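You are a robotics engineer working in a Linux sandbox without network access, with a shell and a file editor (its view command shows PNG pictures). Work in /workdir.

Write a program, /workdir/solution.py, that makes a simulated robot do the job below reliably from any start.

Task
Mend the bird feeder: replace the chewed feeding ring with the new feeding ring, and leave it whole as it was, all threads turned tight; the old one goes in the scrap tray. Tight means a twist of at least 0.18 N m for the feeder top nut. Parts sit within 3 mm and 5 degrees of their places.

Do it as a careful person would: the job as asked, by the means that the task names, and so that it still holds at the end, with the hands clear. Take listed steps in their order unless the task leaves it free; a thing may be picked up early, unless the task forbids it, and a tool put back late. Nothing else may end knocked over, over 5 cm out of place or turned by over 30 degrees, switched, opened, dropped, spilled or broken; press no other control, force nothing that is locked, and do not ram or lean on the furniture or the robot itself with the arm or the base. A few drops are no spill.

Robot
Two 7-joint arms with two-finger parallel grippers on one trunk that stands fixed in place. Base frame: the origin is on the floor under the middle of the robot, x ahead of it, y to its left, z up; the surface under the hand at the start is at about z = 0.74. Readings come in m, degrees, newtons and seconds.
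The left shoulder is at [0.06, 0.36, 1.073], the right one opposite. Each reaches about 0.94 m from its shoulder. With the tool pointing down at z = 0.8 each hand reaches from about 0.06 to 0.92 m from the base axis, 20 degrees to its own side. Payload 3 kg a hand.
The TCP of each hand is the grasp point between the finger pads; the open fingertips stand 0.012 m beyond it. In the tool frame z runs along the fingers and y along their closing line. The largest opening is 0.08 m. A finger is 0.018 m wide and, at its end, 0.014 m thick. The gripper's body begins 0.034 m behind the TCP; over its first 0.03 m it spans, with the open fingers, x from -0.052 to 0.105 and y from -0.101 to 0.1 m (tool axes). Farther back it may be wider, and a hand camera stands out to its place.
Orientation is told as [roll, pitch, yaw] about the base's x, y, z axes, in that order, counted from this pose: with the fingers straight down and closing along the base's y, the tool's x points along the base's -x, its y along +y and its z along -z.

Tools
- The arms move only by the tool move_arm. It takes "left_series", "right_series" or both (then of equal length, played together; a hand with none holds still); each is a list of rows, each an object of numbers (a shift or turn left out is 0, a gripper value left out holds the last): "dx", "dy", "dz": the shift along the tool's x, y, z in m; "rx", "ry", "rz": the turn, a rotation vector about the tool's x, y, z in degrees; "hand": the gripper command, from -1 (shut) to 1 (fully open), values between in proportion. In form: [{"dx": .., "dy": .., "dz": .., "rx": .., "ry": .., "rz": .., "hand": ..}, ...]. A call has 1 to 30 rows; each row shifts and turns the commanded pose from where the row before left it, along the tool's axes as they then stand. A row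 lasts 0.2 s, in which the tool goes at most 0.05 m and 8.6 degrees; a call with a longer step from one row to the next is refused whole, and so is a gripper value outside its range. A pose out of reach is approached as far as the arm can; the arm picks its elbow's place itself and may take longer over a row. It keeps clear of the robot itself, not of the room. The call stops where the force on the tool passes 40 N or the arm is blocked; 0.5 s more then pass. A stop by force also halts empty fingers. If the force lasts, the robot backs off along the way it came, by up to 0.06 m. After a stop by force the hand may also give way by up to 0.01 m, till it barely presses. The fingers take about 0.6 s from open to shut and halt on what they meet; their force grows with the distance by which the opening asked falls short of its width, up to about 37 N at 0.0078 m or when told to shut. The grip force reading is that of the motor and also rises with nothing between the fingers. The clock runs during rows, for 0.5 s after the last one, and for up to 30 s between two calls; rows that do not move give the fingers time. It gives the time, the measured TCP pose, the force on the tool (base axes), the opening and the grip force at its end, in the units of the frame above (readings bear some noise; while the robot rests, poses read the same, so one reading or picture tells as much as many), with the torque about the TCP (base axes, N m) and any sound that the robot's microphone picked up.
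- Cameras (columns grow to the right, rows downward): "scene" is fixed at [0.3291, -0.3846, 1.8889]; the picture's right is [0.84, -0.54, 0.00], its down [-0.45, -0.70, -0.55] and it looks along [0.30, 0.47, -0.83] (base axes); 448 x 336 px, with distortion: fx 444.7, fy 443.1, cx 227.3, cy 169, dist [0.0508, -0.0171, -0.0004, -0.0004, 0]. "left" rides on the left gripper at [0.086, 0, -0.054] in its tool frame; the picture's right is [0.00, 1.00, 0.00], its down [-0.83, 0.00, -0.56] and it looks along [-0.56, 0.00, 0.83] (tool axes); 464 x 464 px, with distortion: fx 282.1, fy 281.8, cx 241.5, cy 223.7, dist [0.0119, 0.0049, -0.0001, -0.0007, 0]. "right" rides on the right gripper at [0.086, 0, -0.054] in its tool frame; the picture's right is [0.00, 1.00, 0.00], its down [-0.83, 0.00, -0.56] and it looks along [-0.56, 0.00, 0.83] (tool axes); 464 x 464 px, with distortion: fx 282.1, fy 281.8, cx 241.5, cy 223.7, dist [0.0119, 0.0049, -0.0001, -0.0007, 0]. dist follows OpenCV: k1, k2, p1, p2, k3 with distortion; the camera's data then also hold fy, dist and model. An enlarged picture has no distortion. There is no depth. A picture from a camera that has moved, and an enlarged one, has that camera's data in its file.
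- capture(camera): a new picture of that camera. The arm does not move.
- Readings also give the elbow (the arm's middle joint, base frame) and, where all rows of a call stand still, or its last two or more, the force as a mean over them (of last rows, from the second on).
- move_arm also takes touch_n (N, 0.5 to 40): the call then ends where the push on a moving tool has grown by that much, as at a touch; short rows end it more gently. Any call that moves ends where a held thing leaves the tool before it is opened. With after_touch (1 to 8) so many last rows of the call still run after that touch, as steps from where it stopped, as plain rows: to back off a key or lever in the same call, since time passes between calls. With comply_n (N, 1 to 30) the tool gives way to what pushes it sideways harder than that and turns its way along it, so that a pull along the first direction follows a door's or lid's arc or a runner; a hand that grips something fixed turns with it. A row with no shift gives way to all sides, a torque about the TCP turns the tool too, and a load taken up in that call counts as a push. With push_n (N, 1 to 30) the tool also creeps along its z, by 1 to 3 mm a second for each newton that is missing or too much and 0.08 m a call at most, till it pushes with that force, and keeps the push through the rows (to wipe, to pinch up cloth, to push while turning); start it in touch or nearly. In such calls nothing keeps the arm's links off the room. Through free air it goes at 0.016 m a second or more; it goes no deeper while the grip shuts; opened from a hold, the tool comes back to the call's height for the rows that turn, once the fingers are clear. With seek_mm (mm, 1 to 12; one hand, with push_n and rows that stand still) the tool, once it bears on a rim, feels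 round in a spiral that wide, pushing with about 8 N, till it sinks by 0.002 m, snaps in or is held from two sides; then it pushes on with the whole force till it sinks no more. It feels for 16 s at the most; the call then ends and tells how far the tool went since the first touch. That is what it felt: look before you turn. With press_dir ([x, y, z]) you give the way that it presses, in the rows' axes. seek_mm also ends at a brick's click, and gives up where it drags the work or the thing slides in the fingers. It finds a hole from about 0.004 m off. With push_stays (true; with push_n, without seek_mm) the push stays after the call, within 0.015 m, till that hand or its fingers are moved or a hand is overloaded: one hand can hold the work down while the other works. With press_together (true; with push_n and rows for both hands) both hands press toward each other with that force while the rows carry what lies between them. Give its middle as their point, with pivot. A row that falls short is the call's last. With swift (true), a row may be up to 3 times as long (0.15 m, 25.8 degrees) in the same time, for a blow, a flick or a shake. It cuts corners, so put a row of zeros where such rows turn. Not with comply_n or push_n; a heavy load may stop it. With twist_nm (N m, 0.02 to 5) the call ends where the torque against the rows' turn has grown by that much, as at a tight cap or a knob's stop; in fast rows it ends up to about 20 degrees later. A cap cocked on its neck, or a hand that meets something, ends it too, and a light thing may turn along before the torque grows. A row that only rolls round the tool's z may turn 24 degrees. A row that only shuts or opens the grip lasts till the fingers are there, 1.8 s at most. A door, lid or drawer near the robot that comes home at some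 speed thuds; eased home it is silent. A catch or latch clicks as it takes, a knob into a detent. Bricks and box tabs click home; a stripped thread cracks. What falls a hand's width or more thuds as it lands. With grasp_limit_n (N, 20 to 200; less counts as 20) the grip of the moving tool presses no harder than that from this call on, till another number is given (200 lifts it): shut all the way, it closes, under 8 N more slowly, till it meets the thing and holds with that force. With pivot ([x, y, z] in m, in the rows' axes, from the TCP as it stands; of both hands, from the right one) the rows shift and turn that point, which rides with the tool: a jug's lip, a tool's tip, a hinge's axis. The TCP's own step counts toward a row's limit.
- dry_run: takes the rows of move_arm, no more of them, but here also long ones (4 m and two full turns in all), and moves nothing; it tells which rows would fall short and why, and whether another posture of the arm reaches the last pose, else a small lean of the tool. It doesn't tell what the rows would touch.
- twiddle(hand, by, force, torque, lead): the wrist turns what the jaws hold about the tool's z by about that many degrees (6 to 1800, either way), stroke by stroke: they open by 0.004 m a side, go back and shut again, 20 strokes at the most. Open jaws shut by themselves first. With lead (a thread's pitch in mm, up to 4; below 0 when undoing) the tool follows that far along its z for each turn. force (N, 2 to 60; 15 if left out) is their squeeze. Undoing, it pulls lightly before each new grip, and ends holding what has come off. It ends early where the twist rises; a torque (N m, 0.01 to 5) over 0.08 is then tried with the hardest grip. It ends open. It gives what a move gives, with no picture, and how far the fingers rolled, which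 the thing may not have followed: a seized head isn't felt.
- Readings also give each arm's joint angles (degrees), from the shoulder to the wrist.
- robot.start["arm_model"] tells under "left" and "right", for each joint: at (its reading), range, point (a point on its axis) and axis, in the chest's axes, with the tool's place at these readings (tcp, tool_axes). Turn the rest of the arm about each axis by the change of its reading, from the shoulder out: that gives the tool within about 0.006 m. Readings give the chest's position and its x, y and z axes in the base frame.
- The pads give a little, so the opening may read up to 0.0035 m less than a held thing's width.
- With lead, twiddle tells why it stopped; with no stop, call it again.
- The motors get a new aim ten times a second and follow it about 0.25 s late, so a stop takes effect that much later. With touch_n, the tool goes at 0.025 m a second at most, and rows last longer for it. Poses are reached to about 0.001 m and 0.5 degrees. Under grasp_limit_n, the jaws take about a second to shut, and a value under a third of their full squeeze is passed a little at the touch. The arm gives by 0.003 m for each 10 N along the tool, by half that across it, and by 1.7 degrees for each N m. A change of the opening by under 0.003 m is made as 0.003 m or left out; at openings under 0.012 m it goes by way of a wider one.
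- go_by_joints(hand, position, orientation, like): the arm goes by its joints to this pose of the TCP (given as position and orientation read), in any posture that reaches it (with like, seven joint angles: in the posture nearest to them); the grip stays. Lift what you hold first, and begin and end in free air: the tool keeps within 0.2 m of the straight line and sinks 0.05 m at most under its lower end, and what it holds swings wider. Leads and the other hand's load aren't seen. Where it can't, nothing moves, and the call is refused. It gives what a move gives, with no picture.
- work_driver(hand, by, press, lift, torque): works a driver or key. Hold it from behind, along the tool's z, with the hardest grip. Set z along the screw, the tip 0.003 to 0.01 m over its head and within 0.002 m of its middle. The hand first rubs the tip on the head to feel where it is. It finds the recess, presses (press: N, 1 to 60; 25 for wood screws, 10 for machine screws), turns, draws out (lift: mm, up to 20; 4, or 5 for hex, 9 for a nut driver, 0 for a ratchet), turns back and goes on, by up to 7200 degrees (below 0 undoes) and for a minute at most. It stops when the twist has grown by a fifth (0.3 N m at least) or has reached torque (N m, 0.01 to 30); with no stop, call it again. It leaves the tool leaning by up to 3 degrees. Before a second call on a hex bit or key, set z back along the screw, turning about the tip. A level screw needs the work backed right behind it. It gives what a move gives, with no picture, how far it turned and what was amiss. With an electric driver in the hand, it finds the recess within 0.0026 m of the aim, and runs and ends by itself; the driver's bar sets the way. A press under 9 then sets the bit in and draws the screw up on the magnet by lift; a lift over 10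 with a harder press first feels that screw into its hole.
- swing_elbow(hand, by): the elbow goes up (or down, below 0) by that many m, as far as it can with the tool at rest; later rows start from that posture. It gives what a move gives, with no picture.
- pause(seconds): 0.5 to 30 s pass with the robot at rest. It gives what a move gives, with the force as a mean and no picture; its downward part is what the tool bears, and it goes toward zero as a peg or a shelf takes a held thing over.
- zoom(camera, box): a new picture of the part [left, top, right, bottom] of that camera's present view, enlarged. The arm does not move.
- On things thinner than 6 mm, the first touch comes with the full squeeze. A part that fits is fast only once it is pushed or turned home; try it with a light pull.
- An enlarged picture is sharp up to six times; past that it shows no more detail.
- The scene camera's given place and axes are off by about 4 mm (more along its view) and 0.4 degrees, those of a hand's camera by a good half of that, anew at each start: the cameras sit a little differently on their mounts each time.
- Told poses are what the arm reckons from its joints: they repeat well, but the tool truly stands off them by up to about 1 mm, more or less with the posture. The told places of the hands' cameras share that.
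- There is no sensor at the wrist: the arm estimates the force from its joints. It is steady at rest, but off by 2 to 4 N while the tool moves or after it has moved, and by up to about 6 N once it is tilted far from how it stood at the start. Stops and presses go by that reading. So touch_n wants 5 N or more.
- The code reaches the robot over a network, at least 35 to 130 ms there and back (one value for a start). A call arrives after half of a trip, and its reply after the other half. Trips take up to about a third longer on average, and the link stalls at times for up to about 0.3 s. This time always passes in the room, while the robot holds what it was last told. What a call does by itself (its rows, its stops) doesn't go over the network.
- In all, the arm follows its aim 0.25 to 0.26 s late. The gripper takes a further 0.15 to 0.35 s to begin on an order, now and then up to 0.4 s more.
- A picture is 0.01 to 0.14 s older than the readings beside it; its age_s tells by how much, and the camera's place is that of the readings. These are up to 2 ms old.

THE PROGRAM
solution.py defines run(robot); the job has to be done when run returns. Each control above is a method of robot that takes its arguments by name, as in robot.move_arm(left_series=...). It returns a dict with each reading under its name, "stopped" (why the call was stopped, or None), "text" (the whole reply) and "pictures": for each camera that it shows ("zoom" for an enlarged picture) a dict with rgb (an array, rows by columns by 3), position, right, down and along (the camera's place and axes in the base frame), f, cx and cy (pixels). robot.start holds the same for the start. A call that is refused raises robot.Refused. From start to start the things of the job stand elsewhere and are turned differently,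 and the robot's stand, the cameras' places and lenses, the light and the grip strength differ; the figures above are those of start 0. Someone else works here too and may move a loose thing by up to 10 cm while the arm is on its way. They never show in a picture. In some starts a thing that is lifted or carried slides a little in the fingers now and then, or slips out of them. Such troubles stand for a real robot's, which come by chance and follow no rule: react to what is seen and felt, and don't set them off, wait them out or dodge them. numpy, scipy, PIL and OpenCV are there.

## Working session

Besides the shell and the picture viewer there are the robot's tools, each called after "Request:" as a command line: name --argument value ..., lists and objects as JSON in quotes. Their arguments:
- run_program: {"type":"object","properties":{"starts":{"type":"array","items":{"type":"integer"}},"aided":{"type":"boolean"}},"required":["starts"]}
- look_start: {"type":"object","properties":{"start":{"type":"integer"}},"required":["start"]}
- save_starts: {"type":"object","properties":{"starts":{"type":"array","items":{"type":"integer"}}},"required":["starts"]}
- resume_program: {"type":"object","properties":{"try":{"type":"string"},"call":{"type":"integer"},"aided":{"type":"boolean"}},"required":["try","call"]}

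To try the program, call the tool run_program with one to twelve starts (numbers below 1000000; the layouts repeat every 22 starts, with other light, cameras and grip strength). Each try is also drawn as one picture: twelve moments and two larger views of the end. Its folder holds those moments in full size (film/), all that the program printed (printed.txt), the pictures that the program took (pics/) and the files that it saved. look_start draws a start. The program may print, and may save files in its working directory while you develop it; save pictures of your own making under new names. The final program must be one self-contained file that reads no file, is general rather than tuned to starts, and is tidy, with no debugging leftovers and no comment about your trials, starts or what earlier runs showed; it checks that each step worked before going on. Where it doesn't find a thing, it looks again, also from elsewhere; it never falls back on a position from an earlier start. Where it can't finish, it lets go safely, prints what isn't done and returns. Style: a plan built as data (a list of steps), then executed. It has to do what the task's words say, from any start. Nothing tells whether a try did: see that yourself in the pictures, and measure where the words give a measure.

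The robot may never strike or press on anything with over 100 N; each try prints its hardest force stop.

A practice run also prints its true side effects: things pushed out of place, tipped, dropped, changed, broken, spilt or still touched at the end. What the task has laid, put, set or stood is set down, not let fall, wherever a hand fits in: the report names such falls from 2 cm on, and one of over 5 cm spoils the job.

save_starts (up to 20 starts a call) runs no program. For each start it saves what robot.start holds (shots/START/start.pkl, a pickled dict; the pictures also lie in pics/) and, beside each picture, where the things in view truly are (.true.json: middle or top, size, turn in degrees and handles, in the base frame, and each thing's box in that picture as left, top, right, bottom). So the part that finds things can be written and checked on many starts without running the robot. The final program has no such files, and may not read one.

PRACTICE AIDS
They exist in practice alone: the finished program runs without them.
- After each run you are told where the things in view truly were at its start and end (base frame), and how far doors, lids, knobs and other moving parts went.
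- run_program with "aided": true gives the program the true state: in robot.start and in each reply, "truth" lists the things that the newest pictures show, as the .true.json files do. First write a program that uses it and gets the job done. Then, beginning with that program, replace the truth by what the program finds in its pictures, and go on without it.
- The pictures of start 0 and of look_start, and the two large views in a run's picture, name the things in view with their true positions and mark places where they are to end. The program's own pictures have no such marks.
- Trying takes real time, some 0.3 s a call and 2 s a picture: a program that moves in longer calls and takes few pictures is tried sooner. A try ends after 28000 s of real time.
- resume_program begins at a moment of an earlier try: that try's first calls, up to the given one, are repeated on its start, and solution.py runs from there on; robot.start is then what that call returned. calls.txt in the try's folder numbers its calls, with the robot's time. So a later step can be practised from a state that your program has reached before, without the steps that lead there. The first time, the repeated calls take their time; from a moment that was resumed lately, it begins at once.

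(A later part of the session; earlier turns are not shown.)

```bash
cd /workdir/dev; cat src/60_job.py
```

```text
# ---------------------------------------------------------------- the work

PITCH, THREAD = 0.00125, 0.007   # the nut's rise in a turn, and from its seat to where it comes free
TWIST = 0.35                     # N m; well over the 0.18 asked for, as the wrist's reading is rough
PRESS = 15                       # N; holds the feeder down on the table against that twist
# Where to try next, from the spot that was measured, when a part does not go in.
SEEK = [np.zeros(3)] * 2 + list(around(0.0012, 0.0, np.arange(5) * 0.8 * np.pi))


class Job(Bench):
    """The steps of the job. Each one starts from whatever state the bench is in, so it can be tried again."""

    # -- taking and putting down

    def holder(self, name):
        return next((hand for hand in self.hands if hand.part == name), None)

    def way_to(self, name, hands, grips):
        """The first of the grips in which one of the hands can take the part, or None."""
        without = self.stack if name in self.stack else [name]
        return next(filter(None, (self.approach(hands, grip, self.at[name], without, 0.003) for grip in grips)), None)

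    def come_to(self, name, way):
        """Bring an open hand round a part. False if the part was not where it was thought to be."""
        hand, mounted = way.hand, name in self.stack
        self.clear_for(hand)
        if hand.opening < 0.078:
            hand.open()
        if not hand.mount_error and not self.examine(hand, name):
            self.search(hand, name)
            return False
        if mounted and not self.check_feeder(hand, way.stance.standoff):
            return False
        self.travel(hand, way.grip.stance(self.at[name], way.stance.yaw).standoff)
        moved = self.close_up(hand, name)
        if moved is None:
            self.search(hand, 'dish' if mounted else name)
        if moved is None or moved > 0.012:
            return False
        stance = way.grip.stance(self.at[name], way.stance.yaw)
        hand.go(stance.toward(hand.aim, 0.5), step=0.015)
        if hand.go(hand.corrected(stance), step=0.005, touch_n=9) and np.linalg.norm(hand.pose.p - stance.pose.p) > 0.003:
            hand.go(stance.standoff, step=0.015)
            return False
        return True

    def check_feeder(self, hand, stance):
        """Look at the feeder from over a stance. False if it had been moved."""
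        self.travel(hand, stance.shifted(UP * max(0, self.level + 0.23 - stance.pose.p[2])))
        moved = self.close_up(hand, 'dish', 0.015)
        if moved is None:
            self.search(hand, 'dish')
        return moved is not None and moved < 0.015

    def pick_up(self, name, hand, grips):
        """Pick a part up, off the rod if it is on it: in one of the grips, or else in any. Gives the hand that has it."""
        for _ in range(6):
            if self.holder(name):
                return self.holder(name)
            if name in self.stack:
                self.make_way(name, self.at[name])
            way = self.way_to(name, [hand], grips) or name not in self.stack and self.way_to(name, self.hands, any_grips(name))
            if not way:
                raise Trouble(f'no hand can get at the {name}')
            NOTE('way', self, name, way)
            if self.come_to(name, way):
                way.hand.shut(name, way.grip)
                if not self.lift(way.hand):
                    raise Trouble(f'the {name} does not come away')
        raise Trouble(f'the hand did not get to the {name}')

    def take(self, name, hand, grip):
        """Get a part into that hand and grip, by way of other grips and spots if it has fallen or is hemmed in."""
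        for _ in range(5):
            holder = self.pick_up(name, hand, [grip])
            if holder is hand and hand.grip.like(grip):
                return
            self.put_aside(holder, holder.pose.p, (hand, grip))
        raise Trouble(f'the {name} cannot be held as it has to be')

    def make_way(self, name, pose):
        """Move a loose part that keeps the hand from holding a part at a pose on the feeder."""
        def free(*without):
            return self.approach(self.hands[:1], GRIPS[name], pose, [*self.stack, name, *without], 0.003)

        if not free() and not any(hand.part for hand in self.hands):
            for other in GRIPS:
                if other not in self.stack and free(other):
                    return self.park(other)

    def lift(self, hand):
        """Raise the part just gripped until it is free. False, with the part back down, if it holds on."""
        name, start = hand.part, hand.aim
        mounted = name in self.stack
        axis = self.at['dish'].axis if mounted else UP
        if hand.go(start.shifted(axis * 0.012), step=0.003, touch_n=6 if name == 'nut' and mounted else 12):
            hand.go(hand.corrected(start), step=0.003)
            return False
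        if mounted:
            self.stack.remove(name)
            hand.go(start.shifted(axis * (SEAT['tip'] + 0.018 - SEAT[name])), step=0.012)
        self.inspect(hand)
        return True

    def lower(self, hand, stance, axis, force):
        """Lower the tool along an axis toward a stance until its part touches. Gives how far short it stays."""
        def over():
            return (hand.pose.p - stance.pose.p) @ axis

        if over() < 0.012 or not hand.go(hand.corrected(stance.shifted(axis * 0.008)), step=0.005, touch_n=force + 2):
            hand.go(hand.aim.shifted(axis * (-over() - 0.009)), step=0.002, touch_n=force)
        NOTE('lowered', self, hand, over())
        return over()

    def let_go(self, hand, pose):
        """Open the fingers, draw back, and see whether the part has stayed at a pose."""
        name = hand.part
        self.note(name, pose)
        hand.open(hand.grip.width + 0.014)
        hand.go(hand.aim.standoff, step=0.015)
        hand.open()
        if self.close_up(hand, name) is None:
            if name in self.stack:
                self.stack.remove(name)
            self.search(hand, name)

    def set_down(self, hand, spot, without=(), also=None):
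        """Carry the part to a spot on the table or in the tray and release it. False if something is in the way."""
        name = hand.part
        way = self.approach([hand], landing(name, hand.grip)[1], spot, [name, *without], 0.002, True, also)
        if not way:
            return False
        self.travel(hand, way.stance.shifted(UP * 0.03))
        self.inspect(hand)
        if self.lower(hand, landing(name, hand.grip)[1].stance(spot, way.stance.yaw), UP, 6) > 0.006:
            hand.go(hand.aim.shifted(UP * 0.04), step=0.015)
            return False
        self.let_go(hand, upright(*hand.load.p[:2], spot.p[2]) if hand.load.lean < 30 else hand.load)
        return True

    def put_aside(self, hand, near, taker):
        """Put the hand's part on a free spot of the table."""
        tried = []
        for _ in range(3):
            spot = self.parking(hand, near, taker, tried)
            NOTE('spot', self, hand.part, spot)
            if self.set_down(hand, spot):
                return
            tried.append(spot.p)
        raise Trouble(f'the {hand.part} could not be set down')

    def park(self, name):
        """Put a part aside, to be mounted later."""
        hand, grip = self.hands[0], GRIPS[name]
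        self.put_aside(self.pick_up(name, hand, [grip]), self.at['dish'].p - [0.08, 0, 0], (hand, grip))

    # -- the rings

    def ready_new_ring(self):
        """Move the new ring to where it can be held from the side, unless it stands so already."""
        name, hand = 'new ring', self.hands[0]
        if not self.holder(name) and self.gap(self.middle(name)[None], [name]) < 0.04 and not self.examine(hand, name):
            self.search(hand, name)
        if self.holder(name) or not self.approach([hand], GRIPS[name], self.at[name], [name], 0.01):
            holder = self.pick_up(name, hand, [RING_FROM_ABOVE])
            self.put_aside(holder, self.at['dish'].p + [0, 0.15 * hand.side, 0], (hand, GRIPS[name]))

    def tray_hand(self):
        return min(self.hands, key=lambda h: np.linalg.norm(self.at['tray'].p - h.arm.points[0]))

    def take_old_ring_off(self):
        """Stand the old ring where the hand nearest to the tray can take it from above."""
        holder = self.pick_up('old ring', self.hands[0], [GRIPS['old ring']])
        self.put_aside(holder, (self.at['dish'].p + self.at['tray'].p) / 2, (self.tray_hand(), RING_FROM_ABOVE))

    def in_tray(self):
        place = self.at['tray'].into(self.middle('old ring'))
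        return bool(np.all(np.abs(place[:2]) < Tray.half[:2] - 0.02) and place[2] < Tray.floor + 0.032)

    def across_tray(self, yaw):
        """Whether fingers at that yaw would open along the tray's long side."""
        return abs(tool_axes(yaw)[:, 1] @ self.at['tray'].R[:, 0]) > 0.8

    def scrap_old_ring(self):
        hand = self.tray_hand()
        if hand.part or not self.in_tray():
            self.take('old ring', hand, RING_FROM_ABOVE)
            for stance in self.viewpoints(hand, self.at['tray'].p, 0.14)[:1]:
                self.travel(hand, stance)
            if self.close_up(hand, 'tray', 0.015) is None:
                self.search(hand, 'tray')
            floor = upright(*self.at['tray'].p[:2], self.level + Tray.floor)
            if not self.set_down(hand, floor, ['tray'], self.across_tray) or not self.in_tray():
                raise Trouble('the old ring is not in the tray')
        self.rest(hand)

    # -- building up

    def rod_view(self, hand, yaw):
        """The stance from which the camera sees the rod's tip past, or through, the part."""
        stance = hand.grip.stance(self.seat('tip').shifted(UP * 0.025), yaw)
        return stance.shifted(-stance.pose.R[:, 0] * (0.08 if hand.grip.tilt < 45 else 0))

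    def yaw_to_mount(self, hand):
        way = self.approach([hand], hand.grip, self.seat(hand.part), [*self.stack, hand.part], 0.002, True,
                            lambda yaw: self.can_stand(hand, self.rod_view(hand, yaw)))
        if not way:
            raise Trouble(f'the hand has no room to put the {hand.part} on')
        return way.stance.yaw

    def aim_at_rod(self, hand, yaw):
        """Hold the part over the feeder and measure the rod's tip. Gives the pose that the part is to take."""
        name = hand.part
        for _ in range(4):
            tip = self.seat('tip')
            self.travel(hand, self.rod_view(hand, yaw))
            self.inspect(hand)
            view = hand.look(tip.out(around(0.035 if hand.grip.tilt < 45 else 0.025, 0.0, CIRCLE)))
            others = self.things(['rod'])
            rough = locate(view, [(SHAPES['tip'], 0.0)], [tip], others, 0.012, (0.002, 0.0005, 0.01, 1))
            NOTE('seen', self, 'tip', rough)
            if rough:
                self.note('dish', self.at['dish'].shifted((rough.p - tip.p) * [1, 1, 0]))
                goal = self.seat(name)
                if name == 'tube':
                    ring = locate(view, self.group('new ring'), [self.seat('new ring')], self.things(['new ring']),
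                                  0.002, (0.001, 0.0005, 0.01, 1))
                    NOTE('seen', self, 'new ring', ring)
                    if ring:
                        goal = goal.shifted((ring.p - self.seat('new ring').p) * [1, 1, 0])
                return goal
            self.search(hand, 'dish')
        raise Trouble('the rod does not show')

    def thread_on(self, hand, height=0.0):
        """Put the part over the rod and down to that height over its seat."""
        name, yaw = hand.part, self.yaw_to_mount(hand)
        for attempt, offset in enumerate(SEEK):
            if attempt % 3 != 2 and (attempt < 2 or self.over_rod(hand)):
                goal = self.aim_at_rod(hand, yaw)
            aim = goal.shifted(offset + goal.axis * height)
            catch = {'tube': 0.008, 'new ring': 0.008}.get(name, SEAT['tip'] + 0.002 - SEAT[name] - height)
            ready = hand.grip.stance(aim.shifted(aim.axis * (catch + 0.005)), yaw)
            if self.over_rod(hand):
                hand.go(ready.shifted(aim.axis * ((hand.pose.p - ready.pose.p) @ aim.axis)), step=0.02)
                if hand.go(hand.corrected(ready.shifted(aim.axis * 0.006)), step=0.005, touch_n=9):
                    hand.go(hand.aim.shifted(UP * 0.01), step=0.005)
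            hand.settle(ready, 0.0004)
            over = self.slide_down(hand, aim)
            if over > 0.0028 and abs(over - catch) < 0.004:
                hand.feel_in(-aim.axis)
                over = aim.into(self.inspect(hand).p)[2]
                NOTE('felt', over)
                if 0.0028 < over < catch - 0.004:
                    over = self.slide_down(hand, aim)
            if over < 0.0028:
                return
            hand.go(hand.aim.shifted(aim.axis * max(0.006, catch + 0.005 - over)), step=0.005)
            if attempt % 3 == 0:
                hand.go(hand.grip.stance(self.seat('tip').shifted(UP * 0.025), yaw), step=0.012)
        raise Trouble(f'the {name} does not go onto the rod')

    def slide_down(self, hand, goal):
        """Lower the part toward a pose until it touches. Gives how far over that pose it stays."""
        over = self.lower(hand, hand.grip.stance(goal, hand.aim.yaw), goal.axis, 7)
        return over if abs(over) < 0.0015 else goal.into(self.inspect(hand).p)[2]

    def over_rod(self, hand):
        return self.seat('tip').into(hand.load.p)[2] > 0.004

    def check_seated(self, name):
        place = self.seat(name).into(self.at[name].p)
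        askew = angle(self.at[name].axis, self.at['dish'].axis)
        NOTE('seated', self, name, place, askew)
        if np.linalg.norm(place[:2]) > 0.003 or abs(place[2]) > 0.003 or askew > 3:
            raise Trouble(f'the {name} does not sit in its place')

    def mount(self, name):
        """Put a part in its place on the feeder."""
        hand = self.hands[0]
        self.make_way(name, self.seat(name))
        self.take(name, hand, GRIPS[name])
        self.thread_on(hand)
        self.stack.append(name)
        self.let_go(hand, hand.load)
        self.check_seated(name)

    # -- the nut

    def stroke_range(self, hand):
        """The longest run of yaws through which the hand can turn the nut."""
        points, best, run = hand_points(0.04), [], []
        for yaw in range(-240, 150, 10):
            stance = GRIPS['nut'].stance(self.seat('nut'), yaw)
            reach = hand.arm.reach(stance)
            free = reach and reach[0] > 8 and self.clearance(stance.pose.out(points), [*self.stack, 'nut']) > 0.005
            run = run + [yaw] if free else []
            best = max(best, run, key=len)
        if len(best) < 8:
            raise Trouble('the hand has no room to turn the nut')
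        return best[0], best[-1]

    def come_to_nut(self):
        for _ in range(5):
            way = self.way_to('nut', self.hands[:1], [GRIPS['nut']])
            if way and self.come_to('nut', way):
                return
        raise Trouble('the hand did not get to the nut')

    def nut_gap(self, hand):
        """Measure, with the fingers open round it, how far the nut stands over the roof."""
        nut = self.at['nut']
        view = hand.look(nut.out(np.vstack([around(0.034, z, CIRCLE) for z in (-0.02, 0.02)])))
        for name, lifts in (('roof', [0]), ('nut', np.arange(-0.003, 0.0031, 0.001))):
            guesses = [self.at[name].shifted(UP * lift) for lift in lifts]
            pose = locate(view, self.group(name), guesses, self.things([name]), 0.005, (0.002, 0.002, 0.5, 1))
            NOTE('seen', self, name, pose)
            if not pose:
                raise Trouble('the nut is not between the fingers')
            if name == 'roof':
                self.note('dish', self.at['dish'].shifted((pose.p - self.at['roof'].p) * [1, 1, 0]))
            self.at[name] = Pose(pose.p, self.at['dish'].R)
        gap = self.at['roof'].into(self.at['nut'].p)[2] - (SEAT['nut'] - SEAT['roof'])
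        NOTE('gap', self, gap)
        return gap

    def new_grip(self, hand, yaw, measure):
        """Let go of the nut, turn back to a yaw and grip it again. Gives its gap if that is to be measured."""
        hand.open(0.042)
        hand.roll_to(yaw)
        gap = self.nut_gap(hand) if measure else None
        hand.settle(GRIPS['nut'].stance(self.at['nut'], yaw), 0.0007)
        hand.shut('nut', GRIPS['nut'])
        return gap

    def turn_nut(self, hand, yaw, **options):
        start = hand.aim.yaw
        stopped = hand.roll_to(yaw, (yaw - start) / 360 * PITCH, **options)
        self.at['nut'] = self.at['nut'].shifted(self.at['dish'].axis * (hand.stance.yaw - start) / 360 * PITCH)
        return stopped

    def unscrew(self):
        hand = self.hands[0]
        if 'nut' not in self.stack:
            return
        self.come_to_nut()
        low, high = self.stroke_range(hand)
        for stroke in range(int(2 * THREAD / PITCH * 360 / (high - low))):
            gap = self.new_grip(hand, low, stroke % 3 == 0)
            if gap is not None and gap < 0.0012:
                self.turn_nut(hand, low + 40, turn=8, push_n=PRESS)
                self.turn_nut(hand, high, push_n=4)
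            else:
                self.turn_nut(hand, high)
            if self.seat('nut').into(self.at['nut'].p)[2] > THREAD + 0.0003 and self.lift(hand):
                return
        raise Trouble('the nut does not come off')

    def screw_on(self):
        hand = self.hands[0]
        low, high = self.stroke_range(hand)
        if 'nut' in self.stack:
            self.come_to_nut()
        else:
            self.take('nut', hand, GRIPS['nut'])
            self.thread_on(hand, THREAD)
            self.stack.append('nut')
            self.at['nut'] = hand.load
            self.turn_nut(hand, low, turn=12, push_n=5)
        idle = []
        for stroke in range(int(2 * THREAD / PITCH * 360 / (high - low))):
            guess = self.seat('nut').into(self.at['nut'].p)[2]
            gap = self.new_grip(hand, high, stroke % 2 == 0 or guess < 0.003)
            free_run = ((guess if gap is None else gap) - 0.0011) / PITCH * 360
            if free_run > 20:
                self.turn_nut(hand, max(low, high - free_run), push_n=6)
                idle.append(hand.torque[2])
            if self.tighten(hand, low, np.median(idle) if idle else 0.15):
                hand.open(0.042)
                gap = self.nut_gap(hand)
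                hand.go(hand.aim.shifted(UP * 0.07), step=0.015)
                if gap > 0.0012:
                    raise Trouble('the nut binds before it is down')
                return
        raise Trouble('the nut does not get tight')

    def tighten(self, hand, low, idle):
        """Turn on slowly, pressing the feeder down so that it stays put. True once the nut is tight.

        idle is the twist that the wrist reads while the nut runs free.
        """
        twists = []
        while hand.aim.yaw > low + 10:
            if twists:
                stopped = self.turn_nut(hand, hand.aim.yaw - 4, turn=3, push_n=PRESS)
            else:
                stopped = self.turn_nut(hand, max(low, hand.aim.yaw - 100), turn=5, push_n=PRESS, twist_nm=0.25)
            twists.append(0.25 if stopped else hand.torque[2] - idle)
            NOTE('twists', np.round(twists, 2), round(idle, 2))
            if min(twists[-2:]) > TWIST and len(twists) > 1 or len(twists) > 10 and np.median(twists) > 0.75 * TWIST:
                self.turn_nut(hand, hand.aim.yaw - 4, turn=3, push_n=PRESS)
                return True
            if max(twists[-3:]) < 0.22:
                twists = []
        return False

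    # -- the end

    def check_whole(self):
        """See that the feeder stands whole, and draw the hands back."""
        hand = self.hands[0]
        if not self.check_feeder(hand, plain(*(self.at['dish'].p + [-0.08, 0, 0.25]))):
            raise Trouble('the feeder is not where it was')
        for name in ('roof', 'nut'):
            self.check_seated(name)
        for hand in self.hands:
            self.rest(hand)

    def recover(self, trouble):
        """Get back to a state from which the step can start over."""
        for hand in self.hands:
            if isinstance(trouble, Dropped) and hand.part and hand.part not in self.stack:
                name = hand.part
                self.at[name] = upright(*hand.load.p[:2], self.level)
                hand.open()
                hand.go(hand.aim.shifted(UP * 0.05))
                self.search(hand, name)
            elif hand.part in self.stack or (not hand.part and hand.opening < 0.078):
                hand.open()
                hand.go(hand.aim.shifted(UP * 0.06), step=0.015)

    def give_up(self):
        """Put down whatever is held, and draw the hands back."""
        for hand in self.hands:
            if hand.part and hand.part not in self.stack:
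                with contextlib.suppress(Trouble, self.robot.Refused):
                    self.park(hand.part)
            with contextlib.suppress(Trouble, self.robot.Refused):
                if hand.part:
                    hand.go(hand.aim.shifted(UP * (self.level - hand.pose.p[2])), step=0.005, touch_n=6)
            with contextlib.suppress(Trouble, self.robot.Refused):
                hand.open()
                hand.go(hand.aim.shifted(UP * 0.02))
                self.rest(hand)


PLAN = [
    ('find the things', Job.survey),
    ('check the camera on the feeder', Job.measure_feeder),
    ('unscrew the nut', Job.unscrew),
    ('put the nut aside', Job.park, 'nut'),
    ('take the roof off', Job.park, 'roof'),
    ('take the collar off', Job.park, 'collar'),
    ('get the new ring ready', Job.ready_new_ring),
    ('take the tube off', Job.park, 'tube'),
    ('take the chewed ring off', Job.take_old_ring_off),
    ('put the chewed ring in the scrap tray', Job.scrap_old_ring),
    ('put the new ring on', Job.mount, 'new ring'),
    ('put the tube on', Job.mount, 'tube'),
    ('put the collar on', Job.mount, 'collar'),
    ('put the roof on', Job.mount, 'roof'),
    ('screw the nut on tight', Job.screw_on),
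    ('check the feeder', Job.check_whole),
]
TRIES = 4


def perform(job, step, arguments):
    """Do a step, starting it over after trouble. Gives the last trouble, or None if it worked."""
    trouble = None
    for _ in range(TRIES):
        try:
            if trouble:
                job.recover(trouble)
            step(job, *arguments)
            return None
        except (Trouble, job.robot.Refused) as error:
            trouble = error
            print(f'Trouble: {trouble}.')
    return trouble


def run(robot):
    job = Job(robot)
    for index, (title, step, *arguments) in enumerate(PLAN):
        NOTE('step', job, title)
        if perform(job, step, arguments):
            job.give_up()
            print('Not done: ' + '; '.join(title for title, *_ in PLAN[index:]) + '.')
            return
    print('The feeder is mended and the chewed ring is in the scrap tray.')
```

```bash
cd /workdir/dev; cat dbg.py lg.py mkres.py build.sh ed.py t6.py vis.py; grep -n "step\|Trouble\|sighted\|examined" ../runs/024_start17/log.txt | cut -c1-220 | tail -80
```

```text
# ======== dev only
import time, pickle, traceback
np.set_printoptions(precision=4, suppress=True, linewidth=220)
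TRUE = {'dish':'bird feeder dish','old ring':'chewed feeding ring','new ring':'new feeding ring','tube':'seed tube','collar':'tube collar','roof':'feeder roof','nut':'feeder top nut','tray':'scrap tray'}
MID = {'dish':.0806,'old ring':.018,'new ring':.018,'tube':.04,'collar':.009,'roof':.022,'nut':.012,'tray':.015}
class Spy:
    def __init__(s, robot): s.r=robot; s.start=robot.start; s.Refused=robot.Refused; s.truth={}; s.n=0; s.t=0; s.fresh=set()
    def __getattr__(s, k):
        def f(**kw):
            r=getattr(s.r,k)(**kw); s.n+=1; s.t=r.get('clock',s.t)
            if r.get('pictures'): s.fresh={t['name'] for t in r.get('truth') or []}
            for t in r.get('truth') or []: s.truth[t['name']]=t
            return r
        return f
SPY=None; LAST=[]; SHEET=[]
_print=print; LOG=open('log.txt','w',buffering=1)
def say(*a): _print('[%d %.0fs]'%(SPY.n,SPY.t),*a,file=LOG)
def print(*a): say(*a); _print('[%d]'%SPY.n,*a)
def err(name,pose):
    n='dish' if name=='tip' else name; t=SPY.truth.get(TRUE[n])
    if not t or not pose: return ''
    c=pose.out(UP*(MID[n]-(SEAT['tip'] if name=='tip' else 0)))
    return 'err %s tilt %s yaw %s%s'%(np.round((c-t['centre'])*1000,1),t.get('tilt'),t['yaw'],'' if TRUE[n] in SPY.fresh else ' (stale)')
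def keep(name,pose):
    sc=' '.join('%.2f/%.2f'%l[4:] for l in LAST)
    if LAST:
        view,group,p,others,e,c=next((l for l in LAST if l[2] is pose),LAST[0])
        im=np.ascontiguousarray(view.rgb.astype(np.uint8))
        for u in view.pixels(view.outline(placed(group,p),others)[0]): cv2.circle(im,tuple(np.clip(np.round(u),-999,999).astype(int).tolist()),1,(0,255,255) if pose else (255,0,255),-1)
        cv2.putText(im,'%d %s %.2f/%.2f'%(SPY.n,name,e,c),(4,22),0,0.75,(255,255,0),2); SHEET.append(cv2.resize(im,(310,310),interpolation=cv2.INTER_AREA))
    LAST.clear(); return sc
def flush():
    for k in range(0,len(SHEET),30):
        ims=SHEET[k:k+30]; ims=ims+[ims[0]*0]*(-len(ims)%6)
        cv2.imwrite('fits%d.jpg'%(k//30),np.vstack([np.hstack(ims[i:i+6]) for i in range(0,len(ims),6)])[...,::-1])
def snapshot(job):
    return dict(n=SPY.n,at={k:(v.p.tolist(),v.R.tolist()) for k,v in job.at.items()},stack=list(job.stack),level=job.level,table=job.table and dict(job.table.__dict__),
        hands=[dict(name=h.name,part=h.part,grip=h.grip and (h.grip.tilt,tuple(h.grip.held),h.grip.width),me=h.mount_error and tuple(h.mount_error),yaw=h.aim.yaw,aim=tuple(h.aim.pose)) for h in job.hands],
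        start=START,more={k:v for k,v in job.__dict__.items() if isinstance(v,(float,int,str,bool))})
SNAPS={}
def NOTE(kind,*a):
    if kind=='locate': LAST.append(a)
    elif kind=='move':
        h,r,o=a
        if VERBOSE or r['stopped'] or o or np.linalg.norm(h.aim.pose.p-h.pose.p)>0.003:
            say('  mv',h.name[0],h.pose.p,'yaw %.0f'%h.stance.yaw,'d',np.round((h.pose.p-h.aim.pose.p)*1000,1),'F',h.force,'T',h.torque,'w',h.opening,o or '',(r['stopped'] or '').replace('the commanded pose is now the measured one','').replace('the force on the tool changed by as much as was asked','TOUCH').replace('the torque grew by the amount asked','TWIST')[:260])
    elif kind=='found': j,n=a[:2]; keep(n,None); say('found',n,j.at[n].p,'lean %.1f'%j.at[n].lean,a[2:],err(n,j.at[n]))
    elif kind=='seen': j,n,p=a; say(' seen',n,p and p.p,p and 'lean %.1f'%p.lean,keep(n,p),err(n,p))
    elif kind=='held':
        j,h,p=a; d=p and h.load
        say(' held',h.part,p and ('off %s tilt %.1f'%(np.round(d.into(p.p)*1000,1),np.degrees(np.arccos(min(1,d.axis@p.axis))))),keep(h.part,p),err(h.part,p))
    elif kind=='examined':
        j,n,h,res,p,e,views=a; LAST.clear()
        say('exam',n,h.name,'cam',np.round(e.p*1000,1),p.p,'axis',p.axis,'lean %.1f'%p.lean,[('%.0f'%r[1].lean,np.round(r[0],2).tolist()) for r in res],err(n,p))
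        for v in views: LAST.append((v,j.group(n),p,j.things([n]),0,0)); keep(n,p)
    elif kind=='sighted':
        j,n,s=a; keep(n,s and s[1]); say(' sighted',n,s and ('%.2f'%s[0],s[1].p,'lean %.0f'%s[1].lean,err(n,s[1])))
    elif kind=='way': j,n,w=a; say(' way',n,w.hand.name,'tilt',w.grip.tilt,'yaw %.0f'%w.stance.yaw,'lean %.0f'%j.at[n].lean,'lands %.0f'%landing(n,w.grip)[0])
    elif kind=='map':
        j=a[0]; t=j.table; im=np.zeros((*t.CELLS,3),np.uint8); im[t.to_edge>0]=(90,160,200); im[t.to_unknown==0]=(0,0,255)
        for s,p in j.things(): cv2.circle(im,tuple(int(v[0]) for v in t.cell(p.p[None])[::-1]),int(s.radius/t.CELL),(255,255,255))
        cv2.imwrite('map.png',im[::-1,::-1])
    elif kind=='lowered': j,h,o=a; say(' lowered',h.part,'%.1f'%(o*1000))
    elif kind=='seated': say(' seated',a[1],np.round(a[2]*1000,1),'%.1f'%a[3])
    elif kind=='gap': say(' gap %.2f'%(a[1]*1000))
    elif kind=='spot': say(' spot',a[1],a[2].p)
    elif kind=='step':
        say('STEP',a[1],'cpu %.0f'%time.process_time()); SNAPS[a[1]]=snapshot(a[0]); pickle.dump(SNAPS,open('snaps.pkl','wb'))
    else: say(kind,*a)
_run=run
def run(robot):
    global SPY,START
    SPY=Spy(robot)
    START=S['start'] if 'S' in globals() else {**{k:v for k,v in robot.start.items() if k!='truth'},'pictures':{k:{**p,'rgb':np.broadcast_to(np.uint8(0),p['rgb'].shape)} for k,p in robot.start['pictures'].items()}}
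    try: _run(SPY)
    except Exception: print(traceback.format_exc())
    flush()
VERBOSE=False
import sys,re
t,a,b=sys.argv[1],int(sys.argv[2]),int(sys.argv[3]); w=int(sys.argv[4]) if len(sys.argv)>4 else 200
for l in open(f'/workdir/runs/{t}/log.txt'):
    m=re.match(r'\[(\d+) ',l)
    if m and a<=int(m.group(1))<=b: print(re.sub(r' +',' ',l.rstrip()).replace("; the commanded pose now lies on the row's line, as far along as the tool got",'').replace('stopped in row ','row').replace(' (left hand):','').replace(' (right hand):','')[:w])
"""mkres.py TRY 'step title' [last title] -> res.py (dev harness to resume at a step)"""
import sys,pickle,zlib,base64,re,glob
import numpy as np
t,title=sys.argv[1:3]; last=sys.argv[3] if len(sys.argv)>3 else None
snaps=pickle.load(open(f'/workdir/runs/{t}/snaps.pkl','rb'))
title=[k for k in snaps if title in k][0]; s=snaps[title]
if 'start' not in s:
    st=pickle.load(open('/workdir/shots/%s/start.pkl'%re.search(r'start(\d+)',t).group(1),'rb')); st.pop('truth',None)
    for p in st['pictures'].values(): p['rgb']=np.zeros_like(p['rgb'])
    s['start']=st
blob=base64.b85encode(zlib.compress(pickle.dumps(s))).decode()
open('res.py','w').write(f'''
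import zlib,base64
S=pickle.loads(zlib.decompress(base64.b85decode({blob!r})))
_Job=Job
def restore(robot):
    now=robot.start; robot.start=S['start']; job=_Job(robot); robot.n=S['n']
    job.at={{k:Pose(np.array(p),np.array(R)) for k,(p,R) in S['at'].items()}}; job.stack=S['stack']; job.level=S['level']
    job.table=Table.__new__(Table); job.table.__dict__.update(S['table'])
    job.__dict__.update(S.get('more',{{}}))
    job.hands=[next(h for h in job.hands if h.name==d['name']) for d in S['hands']]
    for h,d in zip(job.hands,S['hands']):
        h.part=d['part']; h.grip=d['grip'] and Grip(d['grip'][0],Pose(*d['grip'][1]),d['grip'][2]); h.mount_error=d['me'] and Pose(*d['me'])
        h.aim=Stance(h.pose,d['yaw']); h.read(now); h.aim=Stance(Pose(*d['aim']),d['yaw']) if 'aim' in d else h.stance
    return job
_k=[i for i,p in enumerate(PLAN) if p[0]=={title!r}][0]
_l=[i for i,p in enumerate(PLAN) if {last!r} and {last!r} in p[0]]
PLAN[:]=PLAN[_k:(_l[0]+1 if _l else None)]
class _Maker:
    def __call__(s,robot): return restore(robot)
    def __getattr__(s,k): return getattr(_Job,k)
Job=_Maker()
''')
print('resume',t,'call',s['n'],title)
#!/bin/bash
# build.sh dev [extra.py] | final
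cd /workdir/dev
if [ "$1" = final ]; then cat src/*.py | grep -v "^ *NOTE(" > ../solution.py; else shift; cat src/*.py dbg.py "$@" > ../solution.py; fi
python -m py_compile ../solution.py
def sub(f,a,b):
    p='/workdir/dev/src/'+f; s=open(p).read(); assert s.count(a)==1,(f,a,s.count(a)); open(p,'w').write(s.replace(a,b))
import sys
from vis import *
def restore(t,title):
    snaps=pickle.load(open(f'/workdir/runs/{t}/snaps.pkl','rb')); S=snaps[[k for k in snaps if title in k][0]]
    class R: start=S['start']; Refused=Exception
    job=Job(R)
    job.at={k:Pose(np.array(p),np.array(R)) for k,(p,R) in S['at'].items()}; job.stack=S['stack']; job.level=S['level']
    job.table=Table.__new__(Table); job.table.__dict__.update(S['table'])
    job.hands=[next(h for h in job.hands if h.name==d['name']) for d in S['hands']]
    for h,d in zip(job.hands,S['hands']):
        h.part=d['part']; h.grip=d['grip'] and Grip(d['grip'][0],Pose(*d['grip'][1]),d['grip'][2]); h.mount_error=d['me'] and Pose(*d['me'])
        h.aim=h.stance=Stance(Pose(*d['aim']),d['yaw']); h.pose=h.aim.pose
    return job
import glob,json,os,sys,pickle,time
from PIL import Image
for f in sorted(glob.glob('/workdir/dev/src/[1-6]*.py')): exec(compile(open(f).read(),f,'exec'))
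np.set_printoptions(precision=4,suppress=True,linewidth=200)
def loadpic(base):
    p=json.load(open(base+'.json')); p['rgb']=np.array(Image.open(base+'.png').convert('RGB')); return p
def overlay(view,model,others=[],k=2,col=(0,255,255)):
    im=cv2.resize(view.rgb.astype(np.uint8),None,fx=k,fy=k,interpolation=cv2.INTER_CUBIC)
    pts,n=view.outline(model,others)
    for u in view.pixels(pts): cv2.circle(im,tuple(np.round(((u+0.5)*k-0.5)*4).astype(int).tolist()),4,col,-1,cv2.LINE_AA,2)
    return im
def sheet(ims,out,cols=3):
    h=max(i.shape[0] for i in ims);w=max(i.shape[1] for i in ims)
    W=np.zeros((h*((len(ims)+cols-1)//cols),w*cols,3),np.uint8)
    for k,i in enumerate(ims): W[h*(k//cols):h*(k//cols)+i.shape[0],w*(k%cols):w*(k%cols)+i.shape[1]]=i
    Image.fromarray(W).save(out)
def toolpose(d,h): return Pose(np.array(d[h+'_position']),Rotation.from_euler('xyz',d[h+'_orientation'],degrees=True).as_matrix()@FINGERS_DOWN)
def NOTE(*a): pass
160:[283 451s]  sighted nut None
161:[285 456s]  sighted nut ('0.38', array([0.5134, 0.0227, 0.8918]), 'lean 0', 'err [115.3  29.7 151.8] tilt 0 yaw -104.0')
162:[305 503s]  sighted nut None
163:[308 512s]  sighted nut ('0.37', array([0.5142, 0.0245, 0.8921]), 'lean 0', 'err [116.2  31.5 152.1] tilt 0 yaw -104.0')
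164:[328 558s]  sighted nut ('0.38', array([ 0.6143, -0.1515,  0.7639]), 'lean 180', 'err [ 216.3 -144.5   -0.1] tilt 0 yaw -104.0')
165:[348 605s]  sighted nut None
166:[350 609s]  sighted nut None
167:[353 616s]  sighted nut ('0.50', array([0.5099, 0.0465, 0.8918]), 'lean 0', 'err [111.9  53.6 151.8] tilt 0 yaw -104.0')
170:[373 660s]  sighted nut ('0.59', array([0.5232, 0.0463, 0.8911]), 'lean 0', 'err [125.2  53.3 151.1] tilt 0 yaw -104.0')
171:[393 704s]  sighted nut None
172:[395 708s]  sighted nut ('0.33', array([0.5175, 0.5481, 0.7544]), 'lean 90', 'err [131.5 555.    2.3] tilt 0 yaw -104.0')
174:[405 732s]  sighted nut None
175:[405 732s] Trouble: the nut is nowhere to be seen.
178:[408 739s]  sighted nut None
179:[410 744s]  sighted nut ('0.36', array([0.5136, 0.0223, 0.8917]), 'lean 0', 'err [115.6  29.4 151.7] tilt 0 yaw -104.0')
180:[430 790s]  sighted nut None
181:[433 799s]  sighted nut ('0.36', array([0.5132, 0.0223, 0.892 ]), 'lean 0', 'err [115.2  29.3 152. ] tilt 0 yaw -104.0')
182:[453 843s]  sighted nut None
183:[455 848s]  sighted nut None
184:[457 852s]  sighted nut None
185:[460 859s]  sighted nut ('0.51', array([0.5099, 0.0468, 0.8919]), 'lean 0', 'err [112.   53.9 151.9] tilt 0 yaw -104.0')
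186:[480 904s]  sighted nut ('0.60', array([0.5231, 0.0468, 0.8901]), 'lean 0', 'err [125.1  53.8 150.1] tilt 0 yaw -104.0')
188:[500 947s]  sighted nut None
189:[502 952s]  sighted nut None
190:[504 956s]  sighted nut ('0.38', array([ 0.6995, -0.4621,  0.7545]), 'lean 90', 'err [ 303.3 -466.9    2.5] tilt 0 yaw -104.0')
191:[512 972s] Trouble: the nut is nowhere to be seen.
194:[516 984s]  sighted nut None
195:[518 989s]  sighted nut ('0.34', array([0.4971, 0.0055, 0.8912]), 'lean 0', 'err [ 99.   12.5 151.2] tilt 0 yaw -104.0')
197:[538 1036s]  sighted nut None
198:[541 1044s]  sighted nut ('0.35', array([0.5116, 0.0247, 0.892 ]), 'lean 0', 'err [113.6  31.7 152. ] tilt 0 yaw -104.0')
200:[561 1089s]  sighted nut ('0.41', array([ 0.5106, -0.3467,  0.7544]), 'lean 90', 'err [ 124.6 -339.9    2.3] tilt 0 yaw -104.0')
203:[581 1139s]  sighted nut None
204:[583 1143s]  sighted nut None
205:[586 1150s]  sighted nut ('0.51', array([0.5098, 0.0466, 0.8916]), 'lean 0', 'err [111.9  53.6 151.6] tilt 0 yaw -104.0')
206:[606 1196s]  sighted nut ('0.58', array([0.5232, 0.0462, 0.891 ]), 'lean 0', 'err [125.3  53.2 151. ] tilt 0 yaw -104.0')
207:[626 1240s]  sighted nut ('0.38', array([0.3854, 0.6109, 0.7545]), 'lean 90', 'err [-24.6 618.5   2.5] tilt 0 yaw -104.0')
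209:[636 1264s]  sighted nut ('0.34', array([0.538 , 0.5671, 0.7546]), 'lean 90', 'err [128.  574.1   2.6] tilt 0 yaw -104.0')
211:[646 1288s]  sighted nut ('0.35', array([0.6751, 0.4851, 0.7639]), 'lean 180', 'err [277.1 492.1  -0.1] tilt 0 yaw -104.0')
213:[654 1304s] Trouble: the nut is nowhere to be seen.
216:[655 1313s] Trouble: the left arm does not reach.
```

```bash
cd /workdir/dev; python lg.py 024_start17 0 290 190 | grep -v " mv " | cut -c1-200 | head -120; ls ../runs/024_start17 ../runs/024_start17/film
```

```text
[0 0s] STEP find the things cpu 0
[22 23s] found dish [0.5239 0.0417 0.7394] lean 0.0 (5, np.float64(2.52)) err [-0.1 -3.3 -1. ] tilt 0 yaw -124.0
[22 23s] found new ring [0.6553 0.3415 0.7365] lean 1.5 (4, np.float64(2.42)) err [ 2.7 -2.3 -3.5] tilt 0 yaw -99.0
[22 23s] found tray [ 0.6485 -0.2304 0.7379] lean 1.0 (6, np.float64(3.51)) err [-1.3 -0.4 -2.1] tilt 0 yaw -90.0 (stale)
[22 23s] STEP check the camera on the feeder cpu 10
[30 46s] exam roof left cam [ 0.9 -1. -1.3] [0.524 0.0445 0.8469] axis [-0.0006 0.0009 1. ] lean 0.1 [('0', [0.84, 0.84, 0.85, 0.88])] err [-0. -0.5 0.9] tilt 0 yaw -124.0
[30 46s] STEP unscrew the nut cpu 11
[32 52s] seen dish [0.5239 0.0442 0.7409] lean 0.1 0.82/0.93 err [ 0. -0.6 0.5] tilt 0 yaw -124.0
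[34 53s] seen nut [0.5237 0.0447 0.8911] lean 0.4 0.61/0.94 err [-0.3 -0.2 1.1] tilt 0 yaw -124.0
[39 61s] seen roof [0.524 0.0441 0.847 ] lean 0.3 0.83/0.82 err [ 0. -1. 1.] tilt 0 yaw -124.0
[39 61s] seen nut [0.5243 0.0433 0.8915] lean 0.2 0.75/0.84 0.75/0.83 0.74/0.84 err [ 0.3 -1.6 1.5] tilt 0 yaw -124.0
[39 61s] gap 0.54
[58 99s] seen roof [0.5247 0.0432 0.8469] lean 0.1 0.78/0.80 err [ 0.7 -0.8 0.9] tilt 0 yaw -121.0
[58 99s] seen nut [0.5248 0.0429 0.8945] lean 0.1 0.75/0.81 0.71/0.83 err [ 0.8 -1.1 1.5] tilt 0 yaw 106.0
[58 99s] gap 3.55
[77 138s] seen roof [0.5253 0.0416 0.847 ] lean 0.3 0.74/0.85 err [ 0.4 -1.4 1. ] tilt 0 yaw -120.0
[77 138s] seen nut [0.5257 0.0409 0.8981] lean 0.2 0.75/0.85 0.72/0.86 0.76/0.84 err [ 0.7 -2.1 2.1] tilt 0 yaw -21.0
[77 138s] gap 7.11
[84 148s] held nut off [ 0.2 -0.3 -0.6] tilt 0.2 0.58/0.52 0.57/0.52 err [-0. -2. 1.8] tilt 1 yaw -62.0
[84 148s] STEP put the nut aside cpu 13
[84 148s] spot nut [ 0.44 -0.09 0.7409]
[86 152s] held nut off [0. 0.2 0.4] tilt 0.1 0.55/0.66 0.57/0.66 err [-0.8 -0.9 1.4] tilt 0 yaw -111.0
[88 156s] lowered nut 0.7
[92 160s] seen nut [ 0.441 -0.089 0.7413] lean 0.4 0.63/1.00 err [ 0.1 -0.9 1.3] tilt 0 yaw -112.0
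[92 160s] STEP take the roof off cpu 14
[92 160s] way roof left tilt 0 yaw 0 lean 0 lands 0
[94 162s] seen dish [0.5249 0.0399 0.7409] lean 0.2 0.83/0.89 err [ 0.2 -0.9 0.5] tilt 0 yaw -120.0
[96 164s] seen roof [0.5257 0.0406 0.8469] lean 0.3 0.86/1.00 err [ 0.6 -0.4 0.9] tilt 0 yaw -120.0
[102 172s] held roof off [ 0.4 -0.3 -0.5] tilt 0.4 0.77/0.84 err [-0.3 -0.1 0.5] tilt 0 yaw -120.0
[102 172s] spot roof [0.5 0.25 0.7409]
[104 176s] held roof off [0.3 0.4 0.4] tilt 0.0 0.81/0.99 err [ 0.6 -0.5 1. ] tilt 0 yaw -120.0
[106 180s] lowered roof -0.3
[110 184s] seen roof [0.5003 0.2497 0.7411] lean 0.2 0.90/1.00 err [ 0.2 -0.3 1. ] tilt 0 yaw -120.0
[110 184s] STEP take the collar off cpu 16
[110 184s] way collar left tilt 0 yaw 0 lean 0 lands 0
[112 187s] seen dish [0.5253 0.0401 0.7415] lean 0.2 0.79/0.96 err [ 0. -0.8 1.1] tilt 0 yaw -120.0
[114 188s] seen collar [0.5253 0.0407 0.851 ] lean 0.1 0.95/1.00 err [ 0.3 -0.3 1. ] tilt 0 yaw -120.0
[120 197s] held collar off [ 0.3 -0.1 -0.5] tilt 0.2 0.87/0.92 err [ 0.1 -0.8 0.5] tilt 0 yaw -120.0
[120 197s] spot collar [ 0.52 -0.13 0.7409]
[122 200s] held collar off [0.1 0.4 0. ] tilt 0.1 0.89/0.92 err [ 0.2 -0.3 1.1] tilt 0 yaw -120.0
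[124 205s] lowered collar -0.1
[128 208s] seen collar [ 0.5206 -0.1301 0.741 ] lean 0.1 0.95/0.90 err [-0.4 -0.1 1. ] tilt 0 yaw -120.0
[128 208s] STEP get the new ring ready cpu 17
[128 208s] STEP take the tube off cpu 17
[128 208s] way tube left tilt 65 yaw 110 lean 0 lands 0
[130 214s] seen dish [0.5261 0.0408 0.7421] lean 0.3 0.78/0.55 err [ 0.8 -0.5 1.7] tilt 0 yaw -120.0
[132 215s] seen tube [0.5255 0.0404 0.7773] lean 0.3 0.87/1.00 err [ 0.3 -0.7 1.3] tilt 0 yaw -120.0
[138 225s] held tube off [-0.4 -0.4 -0.2] tilt 0.5 0.89/1.00 err [-0.4 -1. 1.5] tilt 0 yaw -120.0
[138 225s] spot tube [0.64 0.17 0.7409]
[140 228s] held tube off [ 0. -0. -0.2] tilt 0.0 0.89/1.00 err [-0. -1.2 0.9] tilt 0 yaw -120.0
[142 232s] lowered tube -0.3
[146 236s] seen tube [0.6401 0.1705 0.7412] lean 0.3 0.83/1.00 err [-0. -0.6 1.2] tilt 0 yaw -120.0
[146 236s] STEP take the chewed ring off cpu 18
[146 236s] way old ring left tilt 65 yaw 120 lean 0 lands 0
[148 238s] seen dish [0.5265 0.0408 0.7418] lean 0.2 0.76/0.90 err [ 1.8 -0.3 1.4] tilt 0 yaw -120.0
[150 240s] seen old ring [0.5263 0.0404 0.7491] lean 0.2 0.78/0.84 err [ 0.2 -0.6 1.1] tilt 0 yaw -120.0
[156 250s] held old ring off [ 0. -0.1 -0.4] tilt 1.1 0.66/0.94 0.66/0.94 0.40/0.86 err [-0.3 -1.4 1.1] tilt 0 yaw -120.0
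[156 250s] spot old ring [ 0.46 -0.25 0.7409]
[158 255s] held old ring off [ 0.4 -0.1 0.2] tilt 0.4 0.75/0.99 0.76/0.99 err [ 0.5 -0.4 1.2] tilt 0 yaw -140.0
[160 259s] lowered old ring 0.2
[164 262s] seen old ring [ 0.4605 -0.2514 0.7411] lean 0.2 0.80/0.81 err [-0.5 -0.4 1.1] tilt 0 yaw -140.0
[164 262s] STEP put the chewed ring in the scrap tray cpu 19
[164 262s] way old ring right tilt 0 yaw 0 lean 0 lands 0
[173 281s] exam old ring right cam [ 1.8 1. -1.4] [ 0.4609 -0.2504 0.7409] axis [-0.0014 -0.0042 1. ] lean 0.3 [('0', [0.82, 0.86, 0.88, 0.88]), ('176', [0.53, 0.6, 0.63, 0.68])] err [-0.1 0
[175 290s] seen old ring [ 0.4608 -0.2504 0.7409] lean 0.1 0.81/0.85 err [-0.2 0.6 0.9] tilt 0 yaw -140.0
[180 297s] held old ring off [ 0.3 -0.2 0.1] tilt 0.3 0.68/0.72 err [ 0.6 -0.4 0.7] tilt 0 yaw -140.0
[182 300s] seen tray [ 0.6491 -0.2275 0.7392] lean 1.0 0.92/0.97 err [-0.7 2.5 -0.8] tilt 0 yaw -90.0
[184 301s] held old ring off [ 0.1 -0. 0.1] tilt 0.1 0.71/0.72 err [0.6 0.5 0.3] tilt 0 yaw -140.0
[186 305s] lowered old ring -0.4
[190 309s] seen old ring [ 0.6489 -0.2275 0.7447] lean 0.2 0.77/0.80 err [-0.1 0.4 0.7] tilt 0 yaw -140.0
[191 312s] STEP put the new ring on cpu 25
[191 312s] way new ring left tilt 65 yaw 110 lean 2 lands 0
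[193 317s] seen new ring [0.6528 0.3431 0.7403] lean 0.8 0.80/0.76 err [-0.1 -0.6 0.3] tilt 0 yaw -99.0
[198 324s] held new ring off [ 1.3 -0.3 0.5] tilt 1.6 0.78/0.74 err [-0.3 -0.2 1.5] tilt 0 yaw -99.0
[200 329s] held new ring off [-0.3 -0.2 0.5] tilt 0.7 0.76/0.86 err [ 0.5 -0.9 1.5] tilt 0 yaw -89.0
[201 329s] seen tip [0.5256 0.0401 0.901 ] lean 0.0 0.72/1.00 err [ 0.6 -0.9 1.4] tilt 0 yaw -120.0
[208 343s] lowered new ring -0.1
[212 347s] seen new ring [0.5254 0.04 0.7489] lean 0.3 0.85/0.92 err [ 0.3 -1. 0.9] tilt 0 yaw -89.0
[212 347s] seated new ring [-0.2 -0.2 -0.9] 0.0
[212 347s] STEP put the tube on cpu 26
[212 347s] way tube left tilt 65 yaw 110 lean 0 lands 0
[214 349s] seen tube [0.64 0.1706 0.7412] lean 0.3 0.80/1.00 err [-0.2 -0.5 1.2] tilt 0 yaw -120.0
[219 356s] held tube off [-0.8 0.4 -0.3] tilt 0.2 0.90/1.00 err [-0.1 -0.8 0.8] tilt 0 yaw -120.0
[221 359s] held tube off [0.6 0. 0.4] tilt 0.0 0.92/1.00 err [-0.7 -1. 1.3] tilt 1 yaw -120.0
[222 359s] seen tip [0.5253 0.0403 0.9011] lean 0.0 0.70/1.00 err [ 0.3 -0.7 1.5] tilt 0 yaw -120.0
[222 359s] seen new ring [0.5257 0.0406 0.7497] lean 0.0 0.89/0.87 err [ 0.7 -0.4 1.7] tilt 0 yaw -89.0
[230 375s] lowered tube -0.3
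[234 379s] seen tube [0.5267 0.0404 0.7774] lean 0.3 0.90/1.00 err [-0.5 -0.8 1.4] tilt 0 yaw -120.0
[234 379s] seated tube [ 1.4 0.1 -0.4] 0.0
[234 379s] STEP put the collar on cpu 27
[234 379s] way collar left tilt 0 yaw 0 lean 0 lands 0
[236 385s] seen collar [ 0.5209 -0.1299 0.7411] lean 0.1 0.96/0.94 err [-0.1 0.1 1.1] tilt 0 yaw -120.0
[241 392s] held collar off [-0.3 0.1 -0.4] tilt 0.4 0.87/0.96 err [-0.2 -0.7 0.4] tilt 0 yaw -120.0
[243 395s] held collar off [ 0.4 -0.2 0. ] tilt 0.1 0.83/0.96 err [-0.3 -0.2 0.5] tilt 0 yaw -120.0
[244 395s] seen tip [0.5254 0.041 0.901 ] lean 0.0 0.75/1.00 err [ 0.4 -0. 1.4] tilt 0 yaw -120.0
[253 411s] lowered collar -1.1
[257 414s] seen collar [0.5254 0.0411 0.851 ] lean 0.1 0.95/1.00 err [ 0.4 -0.9 1. ] tilt 0 yaw -120.0
[257 414s] seated collar [ 0. 0.1 -0.8] 0.0
[257 414s] STEP put the roof on cpu 28
[257 414s] way roof left tilt 0 yaw 0 lean 0 lands 0
[259 417s] seen roof [0.5004 0.2496 0.7412] lean 0.2 0.91/1.00 err [ 0.4 -0.3 1.2] tilt 0 yaw -120.0
[264 424s] held roof off [-0.2 -0. -0.2] tilt 0.5 0.82/0.98 err [ 0.2 -0.7 0.5] tilt 0 yaw -120.0
[266 428s] held roof off [-0.3 0.1 -0. ] tilt 0.0 0.76/0.84 err [-0.1 -0.5 0.5] tilt 1 yaw -120.0
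[267 428s] seen tip [0.5251 0.0412 0.901 ] lean 0.0 0.85/1.00 err [0.1 0.2 1.4] tilt 0 yaw -120.0
[276 444s] lowered roof -0.8
[280 448s] seen roof [0.5256 0.0399 0.8469] lean 0.2 0.88/0.99 err [ 0.5 -0. 0.9] tilt 0 yaw -120.0
[280 448s] seated roof [ 0.4 -1.2 -0.9] 0.0
[280 448s] STEP screw the nut on tight cpu 29
[280 448s] way nut left tilt 0 yaw 30 lean 0 lands 0
[282 451s] seen nut None None 0.17/0.54 0.10/0.67
[283 451s] sighted nut None
[285 456s] sighted nut ('0.38', array([0.5134, 0.0227, 0.8918]), 'lean 0', 'err [115.3 29.7 151.8] tilt 0 yaw -104.0')
../runs/024_start17:
calls.txt
film
film.png
fits0.jpg
fits1.jpg
fits2.jpg
fits3.jpg
fits4.jpg
fits5.jpg
log.txt
map.png
pics
printed.txt
snaps.pkl
solution.py

../runs/024_start17/film:
00_0s.png
01_52s.png
02_89s.png
03_146s.png
04_205s.png
05_322s.png
06_444s.png
07_658s.png
08_774s.png
09_956s.png
10_1127s.png
11_1320s.png
```

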